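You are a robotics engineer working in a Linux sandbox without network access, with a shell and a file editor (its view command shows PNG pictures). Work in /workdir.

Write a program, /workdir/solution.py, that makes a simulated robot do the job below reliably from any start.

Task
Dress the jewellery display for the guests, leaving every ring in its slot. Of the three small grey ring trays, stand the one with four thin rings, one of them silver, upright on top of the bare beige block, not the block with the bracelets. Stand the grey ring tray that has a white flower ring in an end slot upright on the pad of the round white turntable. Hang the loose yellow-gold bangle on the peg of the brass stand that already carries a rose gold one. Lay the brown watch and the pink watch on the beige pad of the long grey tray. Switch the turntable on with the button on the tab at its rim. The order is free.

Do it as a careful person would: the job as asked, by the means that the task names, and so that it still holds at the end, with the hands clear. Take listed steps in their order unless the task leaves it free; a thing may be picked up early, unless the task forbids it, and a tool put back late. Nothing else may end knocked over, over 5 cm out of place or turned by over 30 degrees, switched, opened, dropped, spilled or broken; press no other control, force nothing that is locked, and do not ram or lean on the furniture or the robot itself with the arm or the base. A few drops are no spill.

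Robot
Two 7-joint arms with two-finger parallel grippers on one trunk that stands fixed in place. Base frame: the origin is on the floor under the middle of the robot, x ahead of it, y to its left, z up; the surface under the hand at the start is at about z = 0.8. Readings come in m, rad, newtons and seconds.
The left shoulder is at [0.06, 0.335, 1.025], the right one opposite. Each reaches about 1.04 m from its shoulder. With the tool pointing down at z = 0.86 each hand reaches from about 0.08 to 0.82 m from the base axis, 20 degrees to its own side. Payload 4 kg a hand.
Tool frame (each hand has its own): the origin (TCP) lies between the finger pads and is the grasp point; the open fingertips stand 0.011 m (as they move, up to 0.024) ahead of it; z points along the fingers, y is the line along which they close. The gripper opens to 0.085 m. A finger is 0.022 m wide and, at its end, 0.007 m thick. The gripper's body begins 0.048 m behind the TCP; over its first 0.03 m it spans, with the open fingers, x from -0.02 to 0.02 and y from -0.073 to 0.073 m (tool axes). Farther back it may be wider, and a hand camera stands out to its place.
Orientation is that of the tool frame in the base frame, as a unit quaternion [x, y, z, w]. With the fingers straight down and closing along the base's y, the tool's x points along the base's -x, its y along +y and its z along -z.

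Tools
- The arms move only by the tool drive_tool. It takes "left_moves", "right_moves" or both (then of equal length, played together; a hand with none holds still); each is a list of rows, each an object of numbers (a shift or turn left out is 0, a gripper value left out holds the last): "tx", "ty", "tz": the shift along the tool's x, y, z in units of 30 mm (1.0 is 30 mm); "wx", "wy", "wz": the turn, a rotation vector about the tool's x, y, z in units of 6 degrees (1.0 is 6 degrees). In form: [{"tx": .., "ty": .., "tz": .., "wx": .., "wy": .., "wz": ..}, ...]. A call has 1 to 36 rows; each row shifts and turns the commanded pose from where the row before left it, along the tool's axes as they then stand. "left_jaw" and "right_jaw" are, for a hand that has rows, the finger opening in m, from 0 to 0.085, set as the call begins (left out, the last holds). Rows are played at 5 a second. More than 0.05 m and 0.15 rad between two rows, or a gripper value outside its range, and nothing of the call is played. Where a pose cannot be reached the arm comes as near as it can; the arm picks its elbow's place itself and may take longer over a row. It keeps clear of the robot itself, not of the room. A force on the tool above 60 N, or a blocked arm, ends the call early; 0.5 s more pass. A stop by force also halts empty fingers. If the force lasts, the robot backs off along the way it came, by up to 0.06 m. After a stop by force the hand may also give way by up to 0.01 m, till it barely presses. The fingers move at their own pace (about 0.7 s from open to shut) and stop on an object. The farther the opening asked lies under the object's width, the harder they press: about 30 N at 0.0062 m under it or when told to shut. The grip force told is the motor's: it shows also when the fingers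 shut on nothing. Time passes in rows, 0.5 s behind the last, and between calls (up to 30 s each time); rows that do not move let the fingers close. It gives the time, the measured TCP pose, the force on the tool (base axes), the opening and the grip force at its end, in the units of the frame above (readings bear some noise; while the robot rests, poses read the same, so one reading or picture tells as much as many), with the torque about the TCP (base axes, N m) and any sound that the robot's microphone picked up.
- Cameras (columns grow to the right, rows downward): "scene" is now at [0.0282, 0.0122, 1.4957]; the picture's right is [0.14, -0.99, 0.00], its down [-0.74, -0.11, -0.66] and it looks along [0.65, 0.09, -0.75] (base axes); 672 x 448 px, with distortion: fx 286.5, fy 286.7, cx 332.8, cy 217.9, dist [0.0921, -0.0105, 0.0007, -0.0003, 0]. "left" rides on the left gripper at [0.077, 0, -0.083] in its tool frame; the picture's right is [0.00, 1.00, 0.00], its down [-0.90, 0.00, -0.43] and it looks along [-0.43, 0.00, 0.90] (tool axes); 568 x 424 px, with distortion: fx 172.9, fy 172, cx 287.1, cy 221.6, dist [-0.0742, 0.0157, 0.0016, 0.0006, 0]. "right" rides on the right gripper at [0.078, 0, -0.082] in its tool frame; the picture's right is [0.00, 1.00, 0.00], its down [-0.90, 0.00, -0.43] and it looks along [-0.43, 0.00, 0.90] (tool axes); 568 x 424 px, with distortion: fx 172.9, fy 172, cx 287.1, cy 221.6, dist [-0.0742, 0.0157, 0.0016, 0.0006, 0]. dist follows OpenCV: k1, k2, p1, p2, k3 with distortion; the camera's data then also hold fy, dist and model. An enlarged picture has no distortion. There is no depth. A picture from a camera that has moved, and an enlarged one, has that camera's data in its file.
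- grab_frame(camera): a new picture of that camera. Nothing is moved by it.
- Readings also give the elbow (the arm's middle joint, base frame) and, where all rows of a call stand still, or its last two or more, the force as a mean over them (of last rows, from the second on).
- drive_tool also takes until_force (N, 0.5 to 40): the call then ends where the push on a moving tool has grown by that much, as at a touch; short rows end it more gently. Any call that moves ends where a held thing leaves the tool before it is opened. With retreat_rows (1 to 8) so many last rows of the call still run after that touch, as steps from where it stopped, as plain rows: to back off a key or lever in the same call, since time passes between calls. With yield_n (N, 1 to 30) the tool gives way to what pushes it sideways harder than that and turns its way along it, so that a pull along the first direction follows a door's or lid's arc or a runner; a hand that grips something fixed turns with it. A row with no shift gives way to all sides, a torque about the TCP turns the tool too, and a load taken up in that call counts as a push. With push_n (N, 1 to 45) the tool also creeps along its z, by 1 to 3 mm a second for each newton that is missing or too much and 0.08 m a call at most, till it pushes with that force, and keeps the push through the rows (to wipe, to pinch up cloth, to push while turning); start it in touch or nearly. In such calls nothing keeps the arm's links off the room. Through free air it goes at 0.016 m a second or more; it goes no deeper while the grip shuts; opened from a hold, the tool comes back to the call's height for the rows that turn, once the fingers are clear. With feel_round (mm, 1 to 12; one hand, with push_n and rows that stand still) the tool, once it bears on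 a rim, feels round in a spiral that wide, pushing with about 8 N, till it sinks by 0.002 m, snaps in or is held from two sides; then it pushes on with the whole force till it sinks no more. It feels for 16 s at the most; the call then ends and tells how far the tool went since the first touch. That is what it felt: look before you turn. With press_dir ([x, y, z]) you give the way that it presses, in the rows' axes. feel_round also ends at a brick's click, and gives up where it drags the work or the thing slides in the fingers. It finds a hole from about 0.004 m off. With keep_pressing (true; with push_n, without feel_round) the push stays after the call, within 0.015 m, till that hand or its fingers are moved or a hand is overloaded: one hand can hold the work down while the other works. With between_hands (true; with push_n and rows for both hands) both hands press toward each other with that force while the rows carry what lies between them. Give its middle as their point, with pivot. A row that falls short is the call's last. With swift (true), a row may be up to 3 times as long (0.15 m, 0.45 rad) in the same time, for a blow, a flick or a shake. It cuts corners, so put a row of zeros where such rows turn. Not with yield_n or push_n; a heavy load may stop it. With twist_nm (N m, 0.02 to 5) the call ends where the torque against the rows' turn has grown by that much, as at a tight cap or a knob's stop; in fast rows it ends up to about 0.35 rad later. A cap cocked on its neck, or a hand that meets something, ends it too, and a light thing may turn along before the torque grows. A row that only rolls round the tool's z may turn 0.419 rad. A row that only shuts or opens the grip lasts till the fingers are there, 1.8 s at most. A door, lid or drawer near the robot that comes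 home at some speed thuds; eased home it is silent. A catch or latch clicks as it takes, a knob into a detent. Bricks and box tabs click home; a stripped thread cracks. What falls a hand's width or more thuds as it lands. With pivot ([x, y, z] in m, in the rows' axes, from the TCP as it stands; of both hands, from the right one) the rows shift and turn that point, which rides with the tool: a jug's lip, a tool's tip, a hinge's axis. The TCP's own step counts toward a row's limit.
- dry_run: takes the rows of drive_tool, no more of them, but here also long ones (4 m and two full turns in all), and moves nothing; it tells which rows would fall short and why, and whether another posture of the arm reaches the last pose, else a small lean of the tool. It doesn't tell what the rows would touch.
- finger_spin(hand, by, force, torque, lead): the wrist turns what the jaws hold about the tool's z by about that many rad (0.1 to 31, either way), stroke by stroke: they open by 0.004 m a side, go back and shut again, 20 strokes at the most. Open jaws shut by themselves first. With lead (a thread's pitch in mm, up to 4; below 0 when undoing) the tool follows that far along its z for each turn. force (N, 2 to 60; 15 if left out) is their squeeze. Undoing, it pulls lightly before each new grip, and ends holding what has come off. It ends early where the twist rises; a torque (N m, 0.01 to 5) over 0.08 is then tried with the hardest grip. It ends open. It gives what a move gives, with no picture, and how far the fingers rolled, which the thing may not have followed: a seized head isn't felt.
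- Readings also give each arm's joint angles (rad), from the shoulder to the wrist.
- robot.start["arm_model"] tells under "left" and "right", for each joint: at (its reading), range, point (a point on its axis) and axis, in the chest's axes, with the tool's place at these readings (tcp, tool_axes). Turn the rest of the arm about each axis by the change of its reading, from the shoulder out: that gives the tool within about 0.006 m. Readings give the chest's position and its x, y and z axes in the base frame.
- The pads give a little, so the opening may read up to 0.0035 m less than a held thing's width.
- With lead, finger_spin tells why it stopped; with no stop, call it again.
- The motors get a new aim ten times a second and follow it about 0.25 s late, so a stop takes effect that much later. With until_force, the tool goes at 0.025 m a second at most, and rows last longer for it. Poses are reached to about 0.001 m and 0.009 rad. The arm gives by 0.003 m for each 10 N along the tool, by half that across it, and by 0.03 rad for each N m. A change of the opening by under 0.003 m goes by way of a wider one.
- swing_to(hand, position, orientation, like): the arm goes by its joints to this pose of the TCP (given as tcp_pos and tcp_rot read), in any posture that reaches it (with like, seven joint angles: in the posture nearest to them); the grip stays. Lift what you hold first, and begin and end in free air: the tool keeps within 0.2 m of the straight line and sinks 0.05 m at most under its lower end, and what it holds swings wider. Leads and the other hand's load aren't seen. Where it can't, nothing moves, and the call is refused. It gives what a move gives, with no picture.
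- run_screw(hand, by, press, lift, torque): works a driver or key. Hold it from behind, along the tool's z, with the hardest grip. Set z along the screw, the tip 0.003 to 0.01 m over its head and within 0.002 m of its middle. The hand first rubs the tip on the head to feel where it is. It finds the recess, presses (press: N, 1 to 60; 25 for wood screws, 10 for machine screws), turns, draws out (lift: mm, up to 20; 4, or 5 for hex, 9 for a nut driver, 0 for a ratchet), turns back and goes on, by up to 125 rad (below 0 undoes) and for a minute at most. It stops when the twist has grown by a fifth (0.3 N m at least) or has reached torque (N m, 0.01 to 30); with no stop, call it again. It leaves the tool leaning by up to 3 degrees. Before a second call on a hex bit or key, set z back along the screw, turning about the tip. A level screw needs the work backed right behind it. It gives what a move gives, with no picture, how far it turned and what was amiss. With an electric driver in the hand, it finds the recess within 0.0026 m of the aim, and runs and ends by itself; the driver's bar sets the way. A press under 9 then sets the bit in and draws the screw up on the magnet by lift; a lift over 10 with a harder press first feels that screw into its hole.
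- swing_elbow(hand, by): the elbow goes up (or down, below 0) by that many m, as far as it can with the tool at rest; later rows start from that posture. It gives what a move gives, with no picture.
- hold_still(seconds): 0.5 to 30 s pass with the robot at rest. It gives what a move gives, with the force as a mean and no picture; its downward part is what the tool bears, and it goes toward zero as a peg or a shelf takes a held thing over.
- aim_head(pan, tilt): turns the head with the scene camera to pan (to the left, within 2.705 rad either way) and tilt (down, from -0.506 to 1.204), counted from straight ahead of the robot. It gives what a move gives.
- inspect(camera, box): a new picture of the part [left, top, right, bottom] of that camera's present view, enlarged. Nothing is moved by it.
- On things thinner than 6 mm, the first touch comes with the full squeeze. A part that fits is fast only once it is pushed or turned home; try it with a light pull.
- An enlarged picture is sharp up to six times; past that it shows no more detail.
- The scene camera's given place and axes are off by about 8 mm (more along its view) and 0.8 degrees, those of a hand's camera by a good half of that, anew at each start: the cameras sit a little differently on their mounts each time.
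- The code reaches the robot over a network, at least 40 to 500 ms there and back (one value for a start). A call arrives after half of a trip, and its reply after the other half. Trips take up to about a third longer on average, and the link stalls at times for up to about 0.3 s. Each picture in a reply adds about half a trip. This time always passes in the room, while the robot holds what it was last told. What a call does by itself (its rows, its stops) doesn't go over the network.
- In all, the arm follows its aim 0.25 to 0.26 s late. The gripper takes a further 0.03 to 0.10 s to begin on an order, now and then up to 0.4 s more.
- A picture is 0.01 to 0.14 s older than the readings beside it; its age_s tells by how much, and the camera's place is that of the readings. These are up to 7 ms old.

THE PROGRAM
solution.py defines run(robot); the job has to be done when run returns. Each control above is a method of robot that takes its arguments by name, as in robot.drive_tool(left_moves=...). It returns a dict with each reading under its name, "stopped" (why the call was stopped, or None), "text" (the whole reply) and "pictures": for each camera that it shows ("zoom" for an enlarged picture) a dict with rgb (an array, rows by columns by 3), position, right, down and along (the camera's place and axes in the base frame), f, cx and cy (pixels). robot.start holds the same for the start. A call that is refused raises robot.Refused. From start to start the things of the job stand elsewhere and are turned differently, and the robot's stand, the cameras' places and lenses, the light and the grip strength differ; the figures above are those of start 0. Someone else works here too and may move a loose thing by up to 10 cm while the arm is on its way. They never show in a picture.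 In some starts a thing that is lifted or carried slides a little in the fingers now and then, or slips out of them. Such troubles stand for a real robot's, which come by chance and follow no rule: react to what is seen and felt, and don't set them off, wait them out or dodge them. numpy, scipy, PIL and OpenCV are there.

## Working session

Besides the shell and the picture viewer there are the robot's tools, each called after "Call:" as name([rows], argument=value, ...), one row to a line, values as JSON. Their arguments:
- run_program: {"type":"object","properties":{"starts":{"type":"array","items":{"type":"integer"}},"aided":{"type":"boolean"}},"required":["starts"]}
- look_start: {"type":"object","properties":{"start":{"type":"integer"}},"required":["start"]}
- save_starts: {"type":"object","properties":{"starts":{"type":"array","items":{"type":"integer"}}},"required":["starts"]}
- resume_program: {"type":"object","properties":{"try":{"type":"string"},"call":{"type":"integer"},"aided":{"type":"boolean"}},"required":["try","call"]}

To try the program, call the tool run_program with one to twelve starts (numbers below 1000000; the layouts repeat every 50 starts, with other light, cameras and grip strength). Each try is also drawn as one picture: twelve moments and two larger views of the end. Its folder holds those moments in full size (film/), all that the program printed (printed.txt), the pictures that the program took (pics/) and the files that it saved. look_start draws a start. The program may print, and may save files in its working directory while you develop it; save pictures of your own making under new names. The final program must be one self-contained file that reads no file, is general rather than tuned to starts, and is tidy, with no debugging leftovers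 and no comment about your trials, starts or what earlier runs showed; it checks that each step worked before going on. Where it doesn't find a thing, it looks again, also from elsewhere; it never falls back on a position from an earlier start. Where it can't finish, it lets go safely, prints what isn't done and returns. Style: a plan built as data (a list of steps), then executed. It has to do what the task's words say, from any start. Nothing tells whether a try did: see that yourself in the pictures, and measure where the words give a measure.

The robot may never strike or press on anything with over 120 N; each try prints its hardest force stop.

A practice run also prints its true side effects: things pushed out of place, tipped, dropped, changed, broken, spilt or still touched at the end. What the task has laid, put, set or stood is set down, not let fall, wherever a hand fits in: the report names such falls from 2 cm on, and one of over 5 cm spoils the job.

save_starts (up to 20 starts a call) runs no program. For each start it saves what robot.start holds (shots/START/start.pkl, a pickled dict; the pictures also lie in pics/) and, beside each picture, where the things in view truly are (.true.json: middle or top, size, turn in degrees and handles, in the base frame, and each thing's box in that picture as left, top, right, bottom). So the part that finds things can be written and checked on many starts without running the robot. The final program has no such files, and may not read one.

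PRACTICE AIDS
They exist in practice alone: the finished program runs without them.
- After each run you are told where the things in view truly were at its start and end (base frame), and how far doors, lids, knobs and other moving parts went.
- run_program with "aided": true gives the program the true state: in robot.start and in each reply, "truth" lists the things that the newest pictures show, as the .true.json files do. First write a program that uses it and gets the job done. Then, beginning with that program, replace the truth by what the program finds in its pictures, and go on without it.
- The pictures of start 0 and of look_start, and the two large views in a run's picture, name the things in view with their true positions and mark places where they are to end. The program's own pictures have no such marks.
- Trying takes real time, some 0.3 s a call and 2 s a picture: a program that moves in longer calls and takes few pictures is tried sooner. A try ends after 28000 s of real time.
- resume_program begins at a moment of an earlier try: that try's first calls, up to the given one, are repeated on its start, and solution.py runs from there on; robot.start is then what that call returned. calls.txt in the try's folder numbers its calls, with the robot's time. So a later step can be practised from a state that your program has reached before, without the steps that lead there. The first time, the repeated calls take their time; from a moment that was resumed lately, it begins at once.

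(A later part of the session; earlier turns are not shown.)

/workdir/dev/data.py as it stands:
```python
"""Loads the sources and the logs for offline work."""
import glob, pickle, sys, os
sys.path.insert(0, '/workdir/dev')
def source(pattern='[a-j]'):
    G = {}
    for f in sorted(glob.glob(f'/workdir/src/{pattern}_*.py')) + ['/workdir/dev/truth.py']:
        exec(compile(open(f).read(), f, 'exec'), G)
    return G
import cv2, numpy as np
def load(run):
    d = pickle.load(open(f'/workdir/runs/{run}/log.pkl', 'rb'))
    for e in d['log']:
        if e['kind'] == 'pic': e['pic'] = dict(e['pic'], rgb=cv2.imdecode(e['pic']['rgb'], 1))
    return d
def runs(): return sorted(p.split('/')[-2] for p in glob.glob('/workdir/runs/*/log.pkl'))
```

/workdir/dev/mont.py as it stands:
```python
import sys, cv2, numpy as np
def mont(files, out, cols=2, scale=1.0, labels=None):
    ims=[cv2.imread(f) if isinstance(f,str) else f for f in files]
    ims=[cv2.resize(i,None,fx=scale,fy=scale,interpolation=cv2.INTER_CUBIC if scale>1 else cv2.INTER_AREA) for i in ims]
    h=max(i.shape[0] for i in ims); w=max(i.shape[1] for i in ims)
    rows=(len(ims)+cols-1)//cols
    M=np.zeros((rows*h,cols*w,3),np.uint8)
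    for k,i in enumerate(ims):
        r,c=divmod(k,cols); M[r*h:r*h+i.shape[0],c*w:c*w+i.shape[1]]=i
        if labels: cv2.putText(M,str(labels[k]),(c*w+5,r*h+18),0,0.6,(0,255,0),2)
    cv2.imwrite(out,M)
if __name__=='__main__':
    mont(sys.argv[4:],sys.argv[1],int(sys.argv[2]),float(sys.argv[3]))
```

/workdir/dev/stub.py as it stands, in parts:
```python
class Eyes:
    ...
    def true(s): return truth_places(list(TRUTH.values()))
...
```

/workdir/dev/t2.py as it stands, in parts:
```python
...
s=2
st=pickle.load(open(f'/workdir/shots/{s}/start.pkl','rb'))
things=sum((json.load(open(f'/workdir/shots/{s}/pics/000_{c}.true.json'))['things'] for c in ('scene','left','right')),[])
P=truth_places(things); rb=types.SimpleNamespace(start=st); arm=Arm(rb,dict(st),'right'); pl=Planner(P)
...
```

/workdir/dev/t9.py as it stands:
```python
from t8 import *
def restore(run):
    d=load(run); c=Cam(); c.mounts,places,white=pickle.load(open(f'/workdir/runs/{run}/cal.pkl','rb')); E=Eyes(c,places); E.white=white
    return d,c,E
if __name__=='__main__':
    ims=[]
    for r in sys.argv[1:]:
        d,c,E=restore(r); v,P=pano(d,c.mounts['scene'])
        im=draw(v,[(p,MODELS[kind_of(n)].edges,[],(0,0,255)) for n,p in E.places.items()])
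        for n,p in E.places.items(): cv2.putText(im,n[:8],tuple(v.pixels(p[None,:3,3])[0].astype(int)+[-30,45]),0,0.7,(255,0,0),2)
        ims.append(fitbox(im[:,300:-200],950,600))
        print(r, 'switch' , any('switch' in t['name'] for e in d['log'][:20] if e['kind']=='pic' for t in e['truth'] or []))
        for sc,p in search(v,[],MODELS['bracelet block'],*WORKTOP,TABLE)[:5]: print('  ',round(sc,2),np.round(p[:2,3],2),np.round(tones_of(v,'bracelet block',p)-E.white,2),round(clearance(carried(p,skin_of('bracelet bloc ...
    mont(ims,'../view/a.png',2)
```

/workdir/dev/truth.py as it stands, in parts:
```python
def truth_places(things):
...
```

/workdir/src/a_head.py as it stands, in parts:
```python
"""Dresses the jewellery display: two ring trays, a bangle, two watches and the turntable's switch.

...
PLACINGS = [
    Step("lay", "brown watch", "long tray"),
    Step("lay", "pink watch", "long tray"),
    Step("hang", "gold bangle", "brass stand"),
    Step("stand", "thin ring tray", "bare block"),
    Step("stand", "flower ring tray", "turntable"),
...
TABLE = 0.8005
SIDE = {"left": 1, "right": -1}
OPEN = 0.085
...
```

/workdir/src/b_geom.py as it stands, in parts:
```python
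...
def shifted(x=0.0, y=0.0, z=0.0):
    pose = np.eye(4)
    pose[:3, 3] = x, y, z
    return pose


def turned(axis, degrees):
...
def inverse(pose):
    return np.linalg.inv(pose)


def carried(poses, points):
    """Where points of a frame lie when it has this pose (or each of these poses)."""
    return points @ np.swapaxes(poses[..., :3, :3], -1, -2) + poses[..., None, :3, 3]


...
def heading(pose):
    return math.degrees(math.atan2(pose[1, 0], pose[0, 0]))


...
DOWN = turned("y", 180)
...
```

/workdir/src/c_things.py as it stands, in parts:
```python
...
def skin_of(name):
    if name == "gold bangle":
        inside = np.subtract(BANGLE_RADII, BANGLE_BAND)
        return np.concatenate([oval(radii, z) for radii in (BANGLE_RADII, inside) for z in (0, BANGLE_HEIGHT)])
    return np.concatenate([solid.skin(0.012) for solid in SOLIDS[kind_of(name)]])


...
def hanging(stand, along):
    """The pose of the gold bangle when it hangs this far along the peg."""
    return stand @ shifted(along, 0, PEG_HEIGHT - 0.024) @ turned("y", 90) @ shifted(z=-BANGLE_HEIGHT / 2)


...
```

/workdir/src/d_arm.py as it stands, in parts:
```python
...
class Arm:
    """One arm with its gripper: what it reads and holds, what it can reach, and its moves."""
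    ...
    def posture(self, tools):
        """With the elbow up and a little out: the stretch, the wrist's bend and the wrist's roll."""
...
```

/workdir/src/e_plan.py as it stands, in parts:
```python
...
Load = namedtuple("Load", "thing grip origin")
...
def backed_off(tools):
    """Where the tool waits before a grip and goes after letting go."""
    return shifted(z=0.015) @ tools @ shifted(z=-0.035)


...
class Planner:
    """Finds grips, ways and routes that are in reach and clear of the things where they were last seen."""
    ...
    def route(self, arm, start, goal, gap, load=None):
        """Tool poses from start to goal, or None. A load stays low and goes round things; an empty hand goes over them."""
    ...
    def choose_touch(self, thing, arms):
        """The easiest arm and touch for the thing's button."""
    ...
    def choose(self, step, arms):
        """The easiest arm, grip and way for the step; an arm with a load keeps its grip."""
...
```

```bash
        held = np.array([grip.tool for grip in grips])
        picks = arms[0].tool[None] if load else self.places[step.thing] @ held
        puts = np.array([way.poses[[0, -1]] for way in ways]) @ held[:, None, None]
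        costs = np.array([np.where(arm.reaches(puts).all(-1), arm.awkwardness(puts).mean(-1), np.inf)
                          + 8 * np.abs(arm.posture(picks)[2][:, None] - arm.posture(puts[:, :, 0])[2])
                          + (0 if load else self.grip_costs(arm, step.thing, grips)[:, None]) for arm in arms])
        costs += self.whims(len(ways)) + [way.cost for way in ways]

        @functools.lru_cache(None)
        def grip_fits(g):
            return bool(load) or self.grip_fits(step.thing, grips[g])

        @functools.lru_cache(None)
        def has_room(w):
            return clearance(carried(ways[w].poses, skin_of(step.thing)), self.places, [step.thing, step.target]) > 0.005

        roomy = ((a, g, w) for a, g, w in cheapest_first(costs) if grip_fits(g) and has_room(w))
        fitting = ((a, g, w) for a, g, w in itertools.islice(roomy, 2500) if self.way_fits(step, arms[a], grips[g], ways[w]))
        for a, g, w in itertools.islice(fitting, 20):
            start = picks[g] if load else shifted(z=0.012) @ picks[g]
            if self.route(arms[a], start, puts[g, w, 0], grips[g].width, Load(step.thing, grips[g], None)) is not None:
                return arms[a], grips[g], ways[w]
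        raise Trouble(f"there is no way in reach to {step.action} the {step.thing}")


def cheapest_first(costs):
    """The indices of an array's finite costs, in rising order."""
    return zip(*np.unravel_index(np.argsort(costs, axis=None)[:np.isfinite(costs).sum()], costs.shape))


EOF
cat > src/k_job.py <<'EOF'
# ----------------------------------------------------------------------------------- the job

def hand_screens(tool, gap, load=None):
    screens = [(tool, gripper_solids(gap))]
    if load and load.thing != "gold bangle":
        screens.append((tool @ inverse(load.grip.tool), SOLIDS[kind_of(load.thing)]))
    return screens


class Job:
    """Carries out the steps of the plan, looking before and after each."""

    SWEEP = ((0.47, 0.26, 40, 0), (0.45, 0.3, 120, 25), (0.47, 0.36, 200, 25), (0.4, 0.38, 270, 0))

    def __init__(self, robot):
        self.robot = robot
        self.readings = dict(robot.start)
        self.arms = [Arm(robot, self.readings, hand) for hand in SIDE]
        self.cameras = Cameras(robot, self.arms)
        self.places = {}
        self.planner = Planner(self.places)
        self.eyes = Eyes(self.cameras, self.places)
        self.dropped = set()

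    # ---- moving about

    def route(self, arm, goal):
        path = self.planner.route(arm, arm.tool, goal, arm.gap, arm.load)
        return path if path is not None and arm.rehearse(path) else None

    def travel(self, arm, goals):
        """Goes to the first of the goals that has a clear route, with the other hand out of the way."""
        for other in self.arms:
            if other is not arm:
                self.park(other)
        for goal in goals[:6]:
            if apart(arm.tool, goal) < 0.001 and np.allclose(arm.tool, goal, atol=0.01):
                return
            path = self.route(arm, goal)
            if path is not None:
                arrived = arm.follow(path) and apart(arm.tool, goal) < 0.01
                self.check_hold(arm)
                if not arrived:
                    raise Trouble(f"the {arm.hand} arm was stopped on its way")
                return
        raise Trouble(f"the {arm.hand} arm has no clear route")

    def park(self, arm):
        """Takes the hand to its side, out of the head camera's view of the table."""
        rest = shifted(0.33, 0.58 * arm.side, 1.13) @ turned("z", 180) @ DOWN
        if apart(arm.tool, rest) > 0.02:
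            path = self.route(arm, rest)
            if path is None or not arm.follow(path):
                arm.escape(rest)
        arm.set_gap(OPEN)

    def clear_hands(self, step=None):
        for arm in self.arms:
            if arm.load:
                self.put_back(arm)
            self.park(arm)

    # ---- looking

    def hand_view(self, arm):
        return self.cameras.take(arm.hand), hand_screens(arm.tool, arm.gap, arm.load)

    def share_seen(self, arm, tool, name):
        """How much of a thing the hand's camera would see from this pose."""
        points = carried(self.places[name], skin_of(name))
        screens = hand_screens(tool, arm.gap if arm.load else OPEN, arm.load)
        return self.cameras.in_sight(arm.hand, tool, points, screens).mean()

    def vantages(self, arm, near, name):
        """Tool poses about this one, first those that are close to it and show most of the thing."""
        level = turned("z", math.degrees(tilt_and_yaw(near)[1]))[:3, :3]
        offsets = itertools.product((0, 0.04, 0.08, -0.04), (0, 0.05, -0.05), (0.0, 0.02) if arm.load else (0.0, 0.025, 0.05, 0.09))
        tools = [shifted(*level @ offset) @ near for offset in offsets]
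        tools = [tool for tool in tools if arm.reaches(tool) and self.planner.hand_fits(tool, arm.gap if arm.load else OPEN)]
        aim = near if arm.load else shifted(z=0.03) @ near
        return sorted(tools, key=lambda tool: 2 * apart(tool, aim) - self.share_seen(arm, tool, name))

    def view_from(self, arm, tools):
        self.travel(arm, tools)
        if not arm.load:
            arm.set_gap(OPEN)
        return self.hand_view(arm)

    def overlooks(self, name, distance):
        """The arm that is best placed to look down on a thing, and tool poses for it, the easiest first."""
        middle = carried(self.places[name], skin_of(name)).mean(0)
        tools = np.array([shifted(*middle) @ turned("z", yaw) @ DOWN @ turned("y", lean) @ shifted(z=-distance)
                          for yaw, lean in itertools.product(range(0, 360, 45), (30, 15, 0, -15, -30))])
        costs = np.array([np.where(arm.reaches(tools), arm.awkwardness(tools), np.inf) for arm in self.arms])
        costs += self.planner.whims(len(tools))
        a = costs.min(1).argmin()
        return self.arms[a], [tools[t] for t, in cheapest_first(costs[a]) if self.planner.hand_fits(tools[t], OPEN)]

    def sweep(self):
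        """Views of the table from both hands, high above it."""
        for arm in self.arms:
            for x, y, yaw, lean in self.SWEEP:
                arm.follow(line(arm.tool, shifted(x, y * arm.side, 1.07) @ turned("z", yaw * arm.side) @ DOWN @ turned("y", lean)))
                yield arm.hand, *self.hand_view(arm)
            self.park(arm)

    def views_for(self, name):
        """Views in which to seek a thing, each with its screens and reach: near its last place, then everywhere."""
        self.clear_hands()
        if name in self.places:
            corners = np.array(list(itertools.product((-0.17, 0.17), (-0.17, 0.17), [0])))
            yield self.cameras.zoom("scene", self.places[name][:3, 3] + corners), [], 0.13
            for turn, distance in enumerate((0.12, 0.16)):
                arm, tools = self.overlooks(name, distance)
                with contextlib.suppress(Trouble):
                    yield *self.view_from(arm, tools[3 * turn:]), 0.2
            self.clear_hands()
        yield self.cameras.panorama(), [], np.inf
        for _, view, screens in self.sweep():
            yield view, screens, np.inf

    def look_for(self, name):
        if not any(self.eyes.seek(name, *view) for view in self.views_for(name)):
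            raise Trouble(f"the {name} is nowhere to be seen")

    def stays(self, name, view, screens):
        """Whether the view shows the thing about where it was last seen; if it shows it elsewhere, that is noted."""
        before = self.places[name]
        return self.eyes.seek(name, view, screens) and displacement(name, before, self.places[name]) < 0.012

    def look_closely(self, arm, name, near):
        """Looks at a thing from about this tool pose, until it is seen twice running at one place."""
        for turn in range(4):
            if self.stays(name, *self.view_from(arm, self.vantages(arm, near, name)[turn:])):
                return
        raise Trouble(f"the {name} is not where it was last seen")

    # ---- carrying

    def check_hold(self, arm):
        if arm.load and arm.gap < arm.load.grip.width - 0.005:
            thing, grip, _ = arm.load
            pose = arm.tool @ inverse(grip.tool)
            self.let_go(arm)
            self.places[thing] = self.eyes.resting(thing, pose, pose[:3, 3] + (0, 0, 10))
            self.dropped.add(thing)
            raise Trouble(f"the {thing} has slipped out of the fingers")

    def let_go(self, arm):
        if arm.load:
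            self.places[arm.load.thing] = arm.tool @ inverse(arm.load.grip.tool)
            self.dropped.discard(arm.load.thing)
            arm.load = None
        arm.set_gap(arm.gap + 0.008)
        arm.move(backed_off(arm.tool), 0.006)

    def reach_for(self, step):
        """Brings open fingers round the step's thing. Gives the arm and its grip, or None if the thing has moved."""
        thing = step.thing
        arm, grip, _ = self.planner.choose(step, self.arms)
        chosen_at = self.places[thing]
        self.look_closely(arm, thing, backed_off(chosen_at @ grip.tool))
        if displacement(thing, chosen_at, self.places[thing]) > 0.015:
            return None
        arm.set_gap(grip.opening)
        self.travel(arm, [backed_off(self.places[thing] @ grip.tool)])
        if not (self.stays(thing, *self.hand_view(arm)) and self.planner.grip_fits(thing, grip)):
            return None
        aimed_at = self.places[thing]
        tool = aimed_at @ grip.tool
        if not (arm.move(backed_off(tool)) and arm.feel_to(shifted(z=0.004) @ tool) and arm.settle(tool)):
            arm.move(backed_off(tool), 0.006)
            raise Trouble(f"the fingers touched something at the {thing}")
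        if self.eyes.seek(thing, *self.hand_view(arm)) and apart(aimed_at, self.places[thing]) > 0.009:
            arm.move(backed_off(tool), 0.006)
            return None
        self.places[thing] = aimed_at
        return arm, grip

    def pick_up(self, step):
        ready = next(filter(None, (self.reach_for(step) for _ in range(4))), None)
        if not ready:
            raise Trouble(f"the {step.thing} does not keep its place")
        arm, grip = ready
        arm.set_gap(grip.width - 0.009)
        if not -0.004 < arm.gap - grip.width < 0.006:
            self.let_go(arm)
            raise Trouble(f"the fingers did not close on the {step.thing}")
        arm.load = Load(step.thing, grip, self.places.pop(step.thing))
        arm.move(shifted(z=0.012) @ arm.tool, 0.004)
        self.check_hold(arm)
        return arm

    def put_down(self, step, arm):
        """Feels along a way to the target. A touch in its last stretch is the arrival; an earlier one is not."""
        for _ in range(3):
            _, grip, way = self.planner.choose(step, [arm])
            self.look_closely(arm, step.target, way.poses[0] @ grip.tool)
            *tools, last = self.planner.choose(step, [arm])[2].poses @ grip.tool
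            self.travel(arm, tools[:1])
            passed = list(itertools.takewhile(arm.feel_to, tools))
            self.check_hold(arm)
            if len(passed) == len(tools):
                arm.settle(last)
                self.check_hold(arm)
                self.let_go(arm)
                return
            for tool in reversed(passed):
                arm.feel_to(tool)
            self.check_hold(arm)
        raise Trouble(f"the {step.thing} touches something before it gets to the {step.target}")

    def put_back(self, arm):
        """Sets the load down where it was picked up, or else right where it is."""
        with contextlib.suppress(Trouble):
            self.travel(arm, [shifted(z=0.015) @ arm.load.origin @ arm.load.grip.tool])
        if arm.load:
            lowest = carried(arm.tool, skin_with(arm.gap, arm.load))[:, 2].min()
            arm.feel_to(shifted(z=TABLE + 0.0005 - lowest) @ arm.tool, 0.002)
            self.let_go(arm)

    # ---- the steps

    def survey(self, step):
        views = list(self.sweep())
        self.readings.update(self.robot.aim_head(pan=0.0, tilt=0.92))
        self.cameras.take("scene")
        panorama = self.cameras.panorama()
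        self.eyes.take_stock([(panorama, [])])
        if len(self.places) < 6:
            raise Trouble("too few of the things are to be seen")
        self.eyes.calibrate([*views, ("scene", panorama, [])])
        self.eyes.take_stock([(panorama, []), *(view[1:] for view in views)])
        self.planner.clutter = self.eyes.clutter(panorama)

    def tell_apart(self, step):
        for name in GREY_TRAYS:
            self.look_for(name)
        self.clear_hands()
        rings = {}
        for name in GREY_TRAYS:
            view = self.cameras.zoom("scene", carried(self.places[name], skin_of(name)))
            rings[name] = [self.eyes.rings(name, view, [])]
        for name in GREY_TRAYS:
            arm, tools = self.overlooks(name, 0.08)
            if tools and self.stays(name, *self.view_from(arm, tools)):
                view = self.cameras.zoom(arm.hand, carried(self.places[name], 1.3 * skin_of(name)))
                rings[name].append(self.eyes.rings(name, view, hand_screens(arm.tool, arm.gap)))
        self.eyes.name_trays({name: np.mean(looks, 0) for name, looks in rings.items()})

    def transfer(self, step):
        self.look_for(step.target)
        self.look_for(step.thing)
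        if is_placed(step, self.places) and (step.action == "hang" or step.thing not in self.dropped):
            return
        arm = self.pick_up(step)
        self.put_down(step, arm)
        view = self.view_from(arm, self.vantages(arm, arm.tool, step.thing))
        if not (self.eyes.seek(step.thing, *view) and is_placed(step, self.places)):
            raise Trouble(f"the {step.thing} is not seen on the {step.target}")

    def is_spinning(self, arm):
        before = self.cameras.take(arm.hand)
        self.readings.update(self.robot.hold_still(seconds=2.0))
        return self.eyes.spin(before, self.cameras.take(arm.hand)) > 2.0

    def switch_on(self, step):
        self.look_for(step.thing)
        arm, touch = self.planner.choose_touch(step.thing, self.arms)
        self.look_closely(arm, step.thing, backed_off(self.places[step.thing] @ touch.tool))
        if self.is_spinning(arm):
            return
        vantage, tool = arm.tool, self.places[step.thing] @ touch.tool
        arm.set_gap(0.0)
        self.travel(arm, [backed_off(tool)])
        if arm.feel_to(shifted(z=0.004) @ tool):
            arm.feel_to(shifted(z=-0.009) @ tool, 0.0007, 5.0 + self.planner.attempt)
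        arm.move(shifted(z=0.008) @ arm.tool, 0.004)
        arm.move(backed_off(tool), 0.008)
        self.view_from(arm, [vantage])
        if not self.is_spinning(arm):
            raise Trouble(f"the {step.thing} does not turn")

    def complete(self, step):
        """Tries a step until it has worked, each time with both hands clear. False if it never did."""
        action = {"survey": self.survey, "tell apart": self.tell_apart, "switch on": self.switch_on,
                  "clear": self.clear_hands, **dict.fromkeys(WAYS, self.transfer)}[step.action]
        for attempt in range(ATTEMPTS):
            self.planner.attempt = attempt
            try:
                self.clear_hands()
                action(step)
                return True
            except (Trouble, self.robot.Refused) as trouble:
                print(f"Trouble with '{step.action} the {step.thing}': {trouble}.")
        return False


def run(robot):
    job = Job(robot)
    done = dict.fromkeys(PLAN, False)
    for step in PLAN:
        if step.action == "clear" or step in PREPARATIONS or all(map(done.get, PREPARATIONS)):
            done[step] = job.complete(step)
    for step, finished in done.items():
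        if not finished:
            print(f"Not done: {step.action} the {step.thing}.")
EOF
sed -i 's/^import functools/import contextlib\nimport functools/' src/a_head.py
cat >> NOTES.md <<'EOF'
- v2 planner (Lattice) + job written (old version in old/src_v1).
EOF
python3 --version; dev/build.sh; grep -n "DEBUG" src/*
```

```text
Python 3.13.15
1547 solution.py
```

```bash
cd /workdir/dev && cat > test_plan.py <<'EOF'
from vt import *
import json,types,time
def describe(arm,g,w,P,step):
    t=w.poses[-1]@g.tool; pk=P[step.thing]@g.tool
    inc=lambda t: math.degrees(math.acos(min(1,-t[2,2])))
    return f"{arm.hand[0]} g{g.cost:.0f} w{w.cost:.0f} lean {inc(pk):.0f}/{inc(t):.0f} tilt {math.degrees(math.asin(pk[2,1])):.0f}/{math.degrees(math.asin(t[2,1])):.0f}"
ims=[]
for s in map(int,sys.argv[2:]):
    st=pickle.load(open(f'/workdir/shots/{s}/start.pkl','rb'))
    things=sum((json.load(open(f'/workdir/shots/{s}/pics/000_{c}.true.json'))['things'] for c in ('scene','left','right')),[])
    P=truth_places(things)
    if 'brass stand' not in P: print(s,'no stand'); continue
    rb=types.SimpleNamespace(start=st); arms=[Arm(rb,dict(st),h) for h in SIDE]; pl=Planner(P)
    im=np.full((400,650,3),255,np.uint8); px=lambda p:np.stack([325-p[...,1]*500,480-p[...,0]*500],-1).astype(np.int32)
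    for n,p in P.items(): cv2.polylines(im,[cv2.convexHull(px(carried(p,skin_of(n))))],True,(0,0,0))
    out=[]
    for step in PLACINGS:
        t0=time.time()
        try: arm,g,w=pl.choose(step,arms)
        except Trouble as e: out.append(step.thing[:5]+' NONE %.0fs'%(time.time()-t0)); continue
        pk=P[step.thing]@g.tool; rest=shifted(0.33, 0.58 * arm.side, 1.13) @ turned("z", 180) @ DOWN
        t1=time.time(); e=pl.route(arm,rest,backed_off(pk),OPEN); L=Load(step.thing,g,None)
        r=pl.route(arm,shifted(z=0.012)@pk,w.poses[0]@g.tool,g.width,L)
        low=carried(r@inverse(g.tool),skin_of(step.thing))[...,2].min(1)-TABLE
        for q,l in zip(r@inverse(g.tool),low):
            col=(0,int(max(0,200-l*2500)),int(min(255,l*4000))); cv2.polylines(im,[px(carried(q,np.array([[-1,0,0],[1,0,0]])*skin_of(step.thing)[:,0].max()))],False,col)
        out.append(step.thing[:5]+': '+describe(arm,g,w,P,step)+f' {t1-t0:.0f}s n{len(r)} hi{(low>0.055).sum()}'+(' NOAPPROACH' if e is None else ''))
        P[step.thing]=w.poses[-1] if step.action!='hang' else hanging(P['brass stand'],0.025)
        if pl.route(arm,backed_off(w.poses[-1]@g.tool),rest,g.width+0.008) is None: out.append('NOPARK')
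    try:
        arm,g=pl.choose_touch('turntable',arms); rest=shifted(0.33, 0.58 * arm.side, 1.13) @ turned("z", 180) @ DOWN
        out.append(f'btn {arm.hand[0]} {g.cost:.0f}'+(' NOAPPROACH' if pl.route(arm,rest,backed_off(P['turntable']@g.tool),OPEN) is None else ''))
    except Trouble as e: out.append('btn NONE')
    cv2.putText(im,str(s),(5,20),0,0.7,(255,0,0),2); ims.append(im)
    print(s,' | '.join(out),flush=True)
mont(ims,sys.argv[1],3)
EOF
export OMP_NUM_THREADS=1 OPENBLAS_NUM_THREADS=1; (python3 test_plan.py ../view/a.png 0 1 2 3 4 5 6 7 8 9 > /tmp/p1.txt 2>&1 &  python3 test_plan.py ../view/b.png 10 11 12 13 14 15 16 17 18 19 > /tmp/p2.txt 2>&1; wait); cat /tmp/p1.txt /tmp/p2.txt
```

```text
0 brown: l g56 w20 lean 30/30 tilt 0/0 2s n36 hi1 | pink : l g24 w420 lean 10/10 tilt 0/0 2s n48 hi1 | gold : r g2 w0 lean 40/50 tilt 0/0 3s n26 hi12 | thin : l g2 w0 lean 0/0 tilt 0/0 1s n9 hi7 | flowe: l g2 w0 lean 0/0 tilt 0/0 1s n18 hi0 | btn r 0
1 brown: l g62 w0 lean 40/40 tilt 0/0 1s n32 hi2 | pink : l g2 w428 lean 0/4 tilt 0/-4 3s n45 hi1 | gold : r g2 w0 lean 40/50 tilt 0/0 3s n57 hi11 | thin : l g2 w0 lean 0/0 tilt 0/0 1s n18 hi8 | flowe: r g8 w0 lean 10/10 tilt 0/0 1s n31 hi0 | btn r 30
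2 brown: l g32 w56 lean 10/15 tilt 0/-7 1s n28 hi3 | pink : l g36 w400 lean 10/10 tilt 0/0 2s n43 hi7 | gold  NONE 25s | thin : l g8 w0 lean 10/10 tilt 0/0 1s n22 hi8 | flowe: r g2 w0 lean 0/0 tilt 0/0 1s n12 hi0 | btn r 0
3 brown: l g62 w0 lean 40/40 tilt 0/0 1s n27 hi2 | pink : l g2 w428 lean 0/4 tilt 0/-4 2s n38 hi0 | gold : r g2 w0 lean 40/54 tilt 0/22 2s n33 hi11 | thin : l g2 w0 lean 0/0 tilt 0/0 1s n20 hi8 | flowe: r g2 w0 lean 0/0 tilt 0/0 1s n10 hi0 | btn r 0
4 brown: l g56 w20 lean 30/30 tilt 0/0 1s n33 hi2 | pink : l g2 w448 lean 0/4 tilt 0/-4 2s n37 hi2 | gold : r g2 w0 lean 40/50 tilt 0/0 2s n18 hi10 | thin : r g8 w0 lean 10/10 tilt 0/0 1s n23 hi7 | flowe: r g2 w0 lean 0/0 tilt 0/0 1s n18 hi0 | btn r 0
5 brown: l g2 w84 lean 0/12 tilt 0/12 1s n31 hi2 | pink : l g2 w428 lean 0/4 tilt 0/-4 3s n30 hi0 | gold : r g2 w45 lean 40/20 tilt 0/0 4s n50 hi13 | thin : l g8 w0 lean 10/10 tilt 0/0 1s n20 hi5 | flowe: l g18 w0 lean 0/0 tilt 0/0 1s n32 hi2 | btn r 0
6 brown: l g52 w28 lean 30/32 tilt 0/-4 1s n27 hi2 | pink : l g46 w400 lean 20/20 tilt 0/0 2s n44 hi4 | gold : r g2 w15 lean 40/40 tilt 0/0 2s n36 hi11 | thin : l g28 w0 lean 30/30 tilt 0/0 2s n28 hi6 | flowe: l g2 w0 lean 0/0 tilt 0/0 1s n22 hi0 | btn r 0
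7 brown: l g56 w84 lean 30/36 tilt 0/11 1s n30 hi0 | pink : l g56 w400 lean 30/30 tilt 0/0 2s n40 hi0 | gold : r g2 w0 lean 40/50 tilt 0/0 1s n19 hi10 | thin : l g8 w0 lean 10/10 tilt 0/0 1s n19 hi7 | flowe: r g28 w0 lean 30/30 tilt 0/0 1s n28 hi0 | btn r 0
8 brown: l g46 w0 lean 20/20 tilt 0/0 1s n37 hi0 | pink : l g2 w400 lean 0/0 tilt 0/0 2s n23 hi0 | gold : r g2 w0 lean 40/50 tilt 0/0 2s n60 hi9 | thin : l g2 w0 lean 0/0 tilt 0/0 1s n26 hi6 | flowe: r g2 w0 lean 0/0 tilt 0/0 0s n9 hi0 | btn r 0
9 brown: l g2 w84 lean 0/12 tilt 0/-12 1s n26 hi0 | pink : l g2 w428 lean 0/4 tilt 0/-4 2s n25 hi3 | gold : r g2 w15 lean 40/40 tilt 0/0 1s n17 hi11 | thin : l g2 w0 lean 0/0 tilt 0/0 0s n12 hi6 | flowe: l g2 w0 lean 0/0 tilt 0/0 1s n25 hi0 | btn l 0
10 brown: l g62 w56 lean 40/44 tilt 0/-7 1s n28 hi0 | pink : l g52 w400 lean 30/30 tilt 0/0 3s n35 hi0 | gold : r g17 w0 lean 40/50 tilt 0/0 2s n24 hi9 | thin : l g2 w0 lean 0/0 tilt 0/0 1s n18 hi6 | flowe: r g2 w0 lean 0/0 tilt 0/0 1s n10 hi0 | btn r 0
11 brown: l g32 w0 lean 10/10 tilt 0/0 1s n37 hi2 | pink : l g2 w400 lean 0/0 tilt 0/0 3s n42 hi4 | gold : r g2 w30 lean 40/30 tilt 0/0 3s n45 hi20 | thin : r g8 w0 lean 10/10 tilt 0/0 1s n24 hi5 | flowe: r g2 w0 lean 0/0 tilt 0/0 1s n18 hi0 | btn r 0
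12 brown: l g62 w0 lean 40/40 tilt 0/0 1s n32 hi2 | pink : l g2 w428 lean 0/4 tilt 0/-4 3s n28 hi3 | gold : r g12 w0 lean 30/60 tilt 0/0 3s n53 hi10 | thin : l g8 w0 lean 10/10 tilt 0/0 1s n30 hi5 | flowe: l g2 w0 lean 0/0 tilt 0/0 1s n26 hi2 | btn r 0
13 brown: l g62 w76 lean 40/44 tilt 0/-7 1s n29 hi8 | pink : l g56 w420 lean 30/30 tilt 0/0 2s n52 hi4 | gold : r g2 w0 lean 40/50 tilt 0/0 2s n19 hi12 | thin : r g18 w0 lean 20/20 tilt 0/0 1s n23 hi6 | flowe: r g8 w0 lean 10/10 tilt 0/0 1s n17 hi0 | btn r 0
14 brown: l g56 w0 lean 30/30 tilt 0/0 1s n34 hi0 | pink : l g36 w400 lean 10/10 tilt 0/0 2s n39 hi0 | gold : r g2 w0 lean 40/50 tilt 0/0 3s n56 hi11 | thin : r g18 w0 lean 20/20 tilt 0/0 1s n32 hi6 | flowe: r g2 w0 lean 0/0 tilt 0/0 1s n18 hi0 | btn r 0
15 brown: l g20 w84 lean 10/17 tilt 0/-12 1s n20 hi0 | pink : l g32 w400 lean 10/10 tilt 0/0 2s n49 hi0 | gold : r g2 w45 lean 40/20 tilt 0/0 2s n36 hi25 | thin : l g2 w0 lean 0/0 tilt 0/0 1s n14 hi6 | flowe: r g2 w0 lean 0/0 tilt 0/0 1s n13 hi0 | btn r 0
16 brown: l g46 w56 lean 20/24 tilt 0/-7 1s n21 hi0 | pink : l g46 w400 lean 20/20 tilt 0/0 3s n27 hi0 | gold : r g2 w0 lean 40/50 tilt 0/0 2s n20 hi9 | thin : l g8 w0 lean 10/10 tilt 0/0 1s n18 hi6 | flowe: l g8 w0 lean 10/10 tilt 0/0 1s n25 hi2 | btn r 0
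17 brown: l g62 w0 lean 40/40 tilt 0/0 1s n23 hi0 | pink : l g2 w428 lean 0/4 tilt 0/4 2s n31 hi0 | gold : r g2 w0 lean 40/50 tilt 0/0 2s n33 hi4 | thin : r g8 w0 lean 10/10 tilt 0/0 1s n27 hi5 | flowe: r g2 w0 lean 0/0 tilt 0/0 1s n14 hi0 | btn r 0
18 brown: l g42 w0 lean 20/20 tilt 0/0 1s n25 hi4 | pink : l g2 w400 lean 0/0 tilt 0/0 2s n39 hi5 | gold : r g23 w30 lean 50/20 tilt 0/0 3s n40 hi23 | thin : l g2 w0 lean 0/0 tilt 0/0 1s n28 hi5 | flowe: r g2 w0 lean 0/0 tilt 0/0 1s n19 hi0 | btn r 20
19 no stand
```

View /workdir/view/a.png

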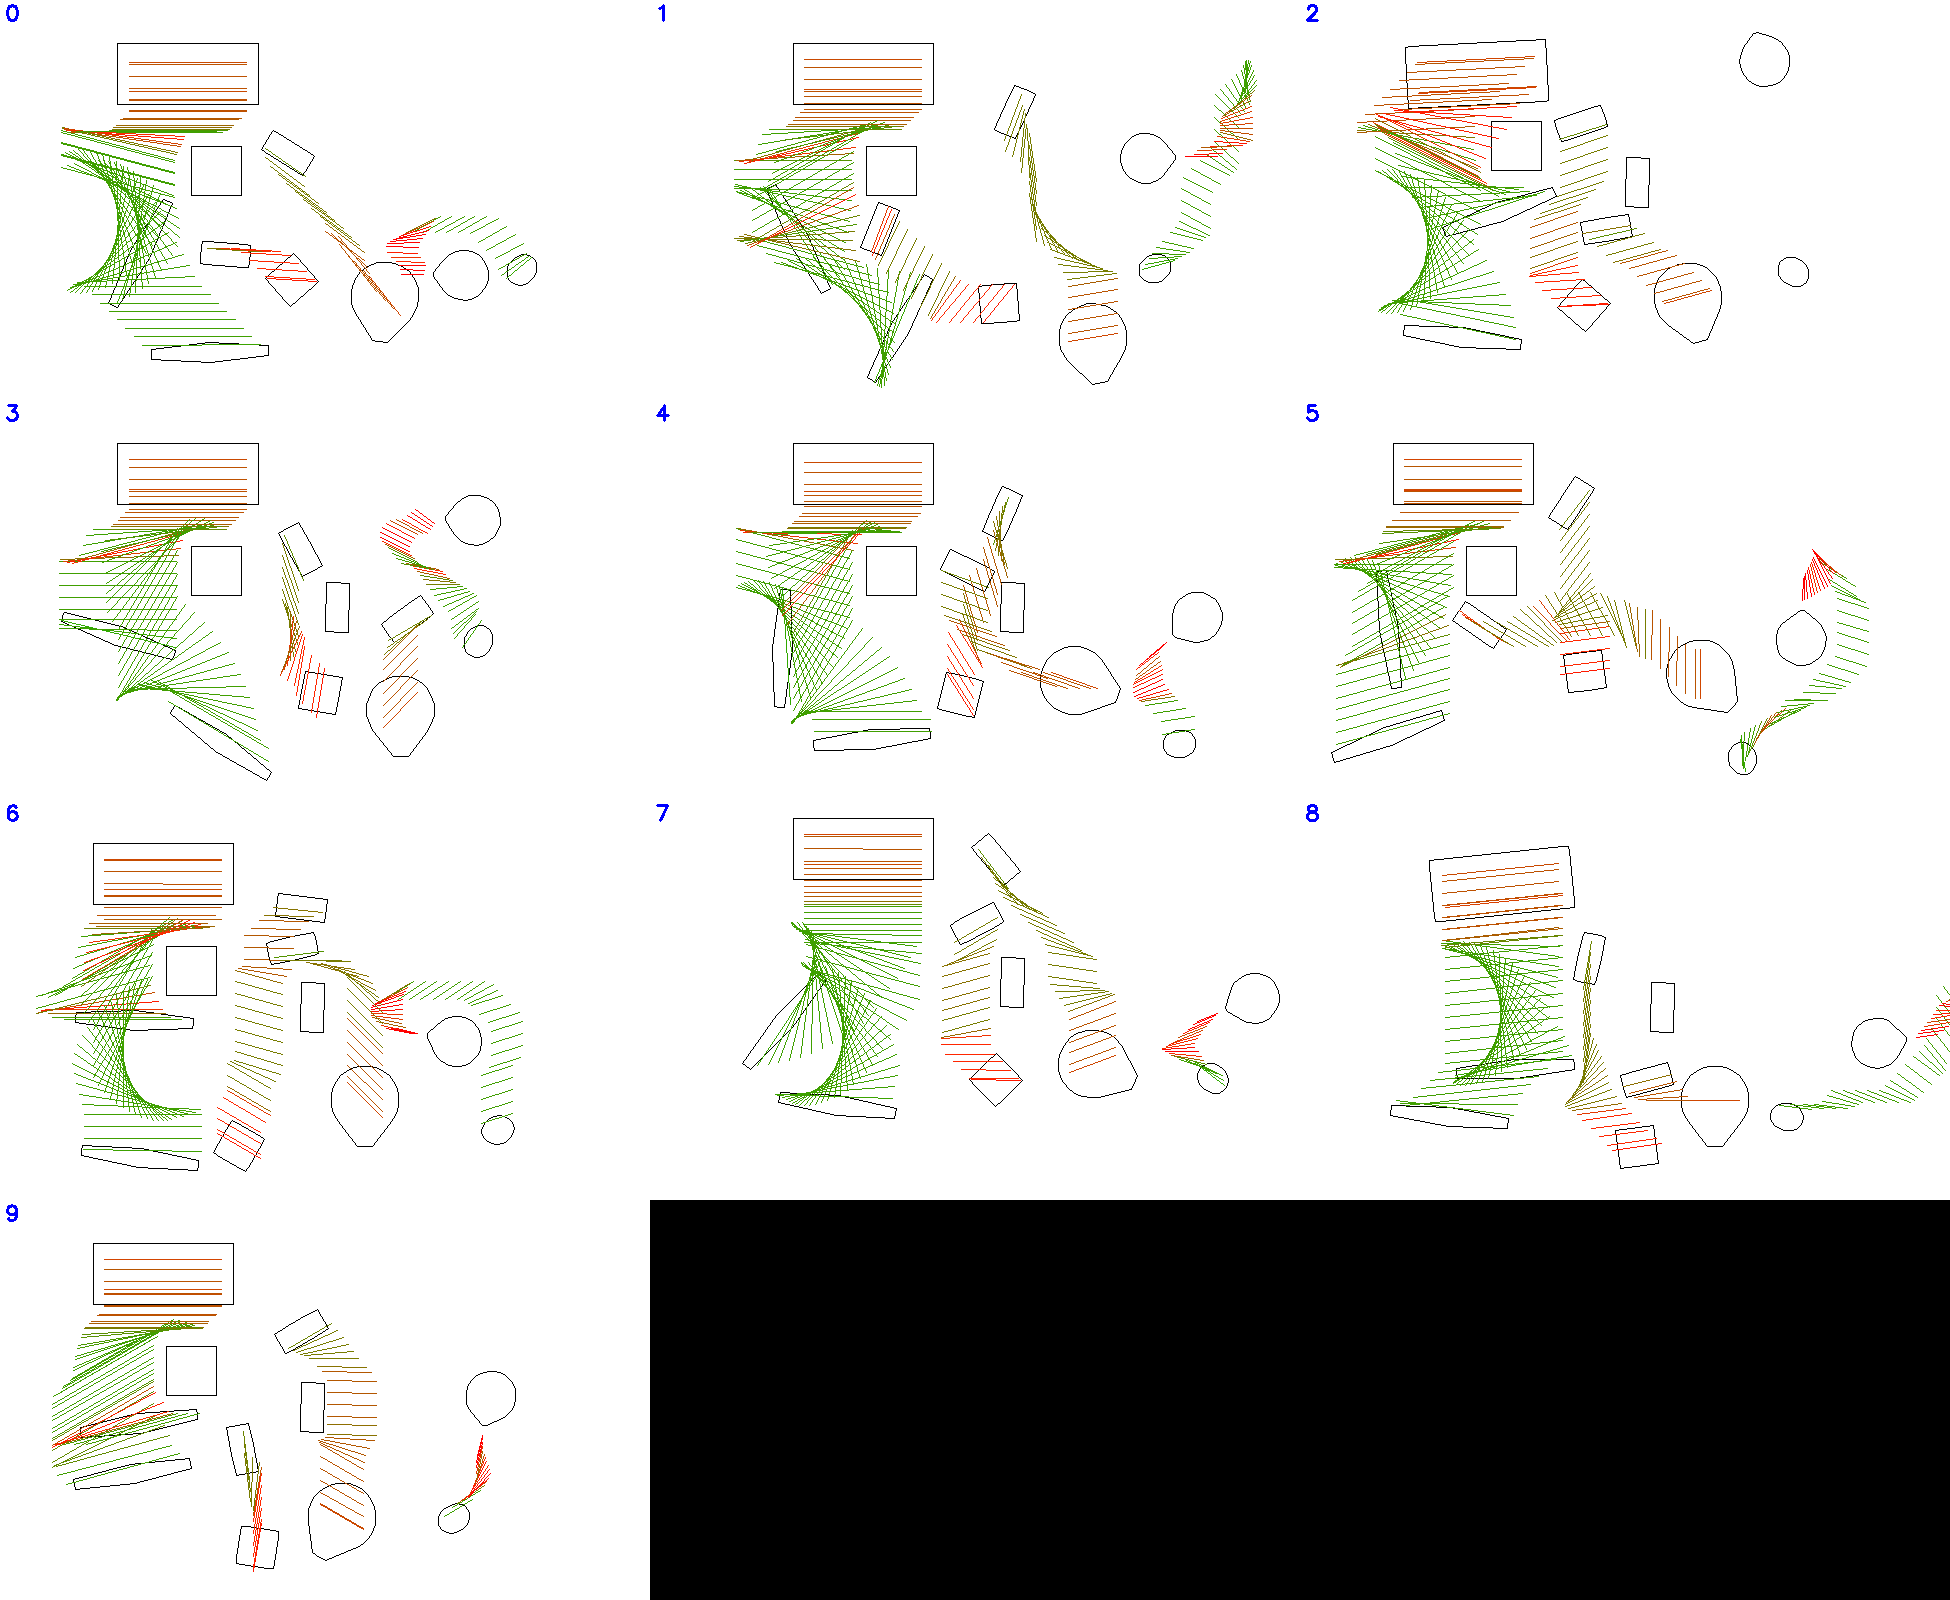

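```bash
cd /workdir/dev && cat > t15.py <<'EOF'
from t9 import *
import types,collections
d,c,E=restore(sys.argv[1]); st=d['start']; P=E.places
rb=types.SimpleNamespace(start=st); arms=[Arm(rb,dict(st),h) for h in SIDE]; pl=Planner(P)
print(P['brass stand'][:3,3],heading(P['brass stand']))
C=collections.Counter()
for cls,name in ((Planner,'way_fits'),(Planner,'route'),(Lattice,'path'),(Planner,'grip_fits')):
    def mk(f,name):
        def g(*a,**k):
            r=f(*a,**k); C[name,r is not None and r is not False and r is not np.False_]+=1; return r
        return g
    setattr(cls,name,mk(getattr(cls,name),name))
try:
    a,g,w=pl.choose(PLACINGS[2],arms); print(g.cost,w.cost,np.round(a.posture(w.poses@g.tool),2))
except Trouble as e: print(e)
print(C)
EOF
python3 t15.py 006_start2
```

```text
[ 0.83793492 -0.28047082  0.8       ] 17.345555439260266
there is no way in reach to hang the gold bangle
Counter({('way_fits', False): 2500, ('grip_fits', True): 28})
```

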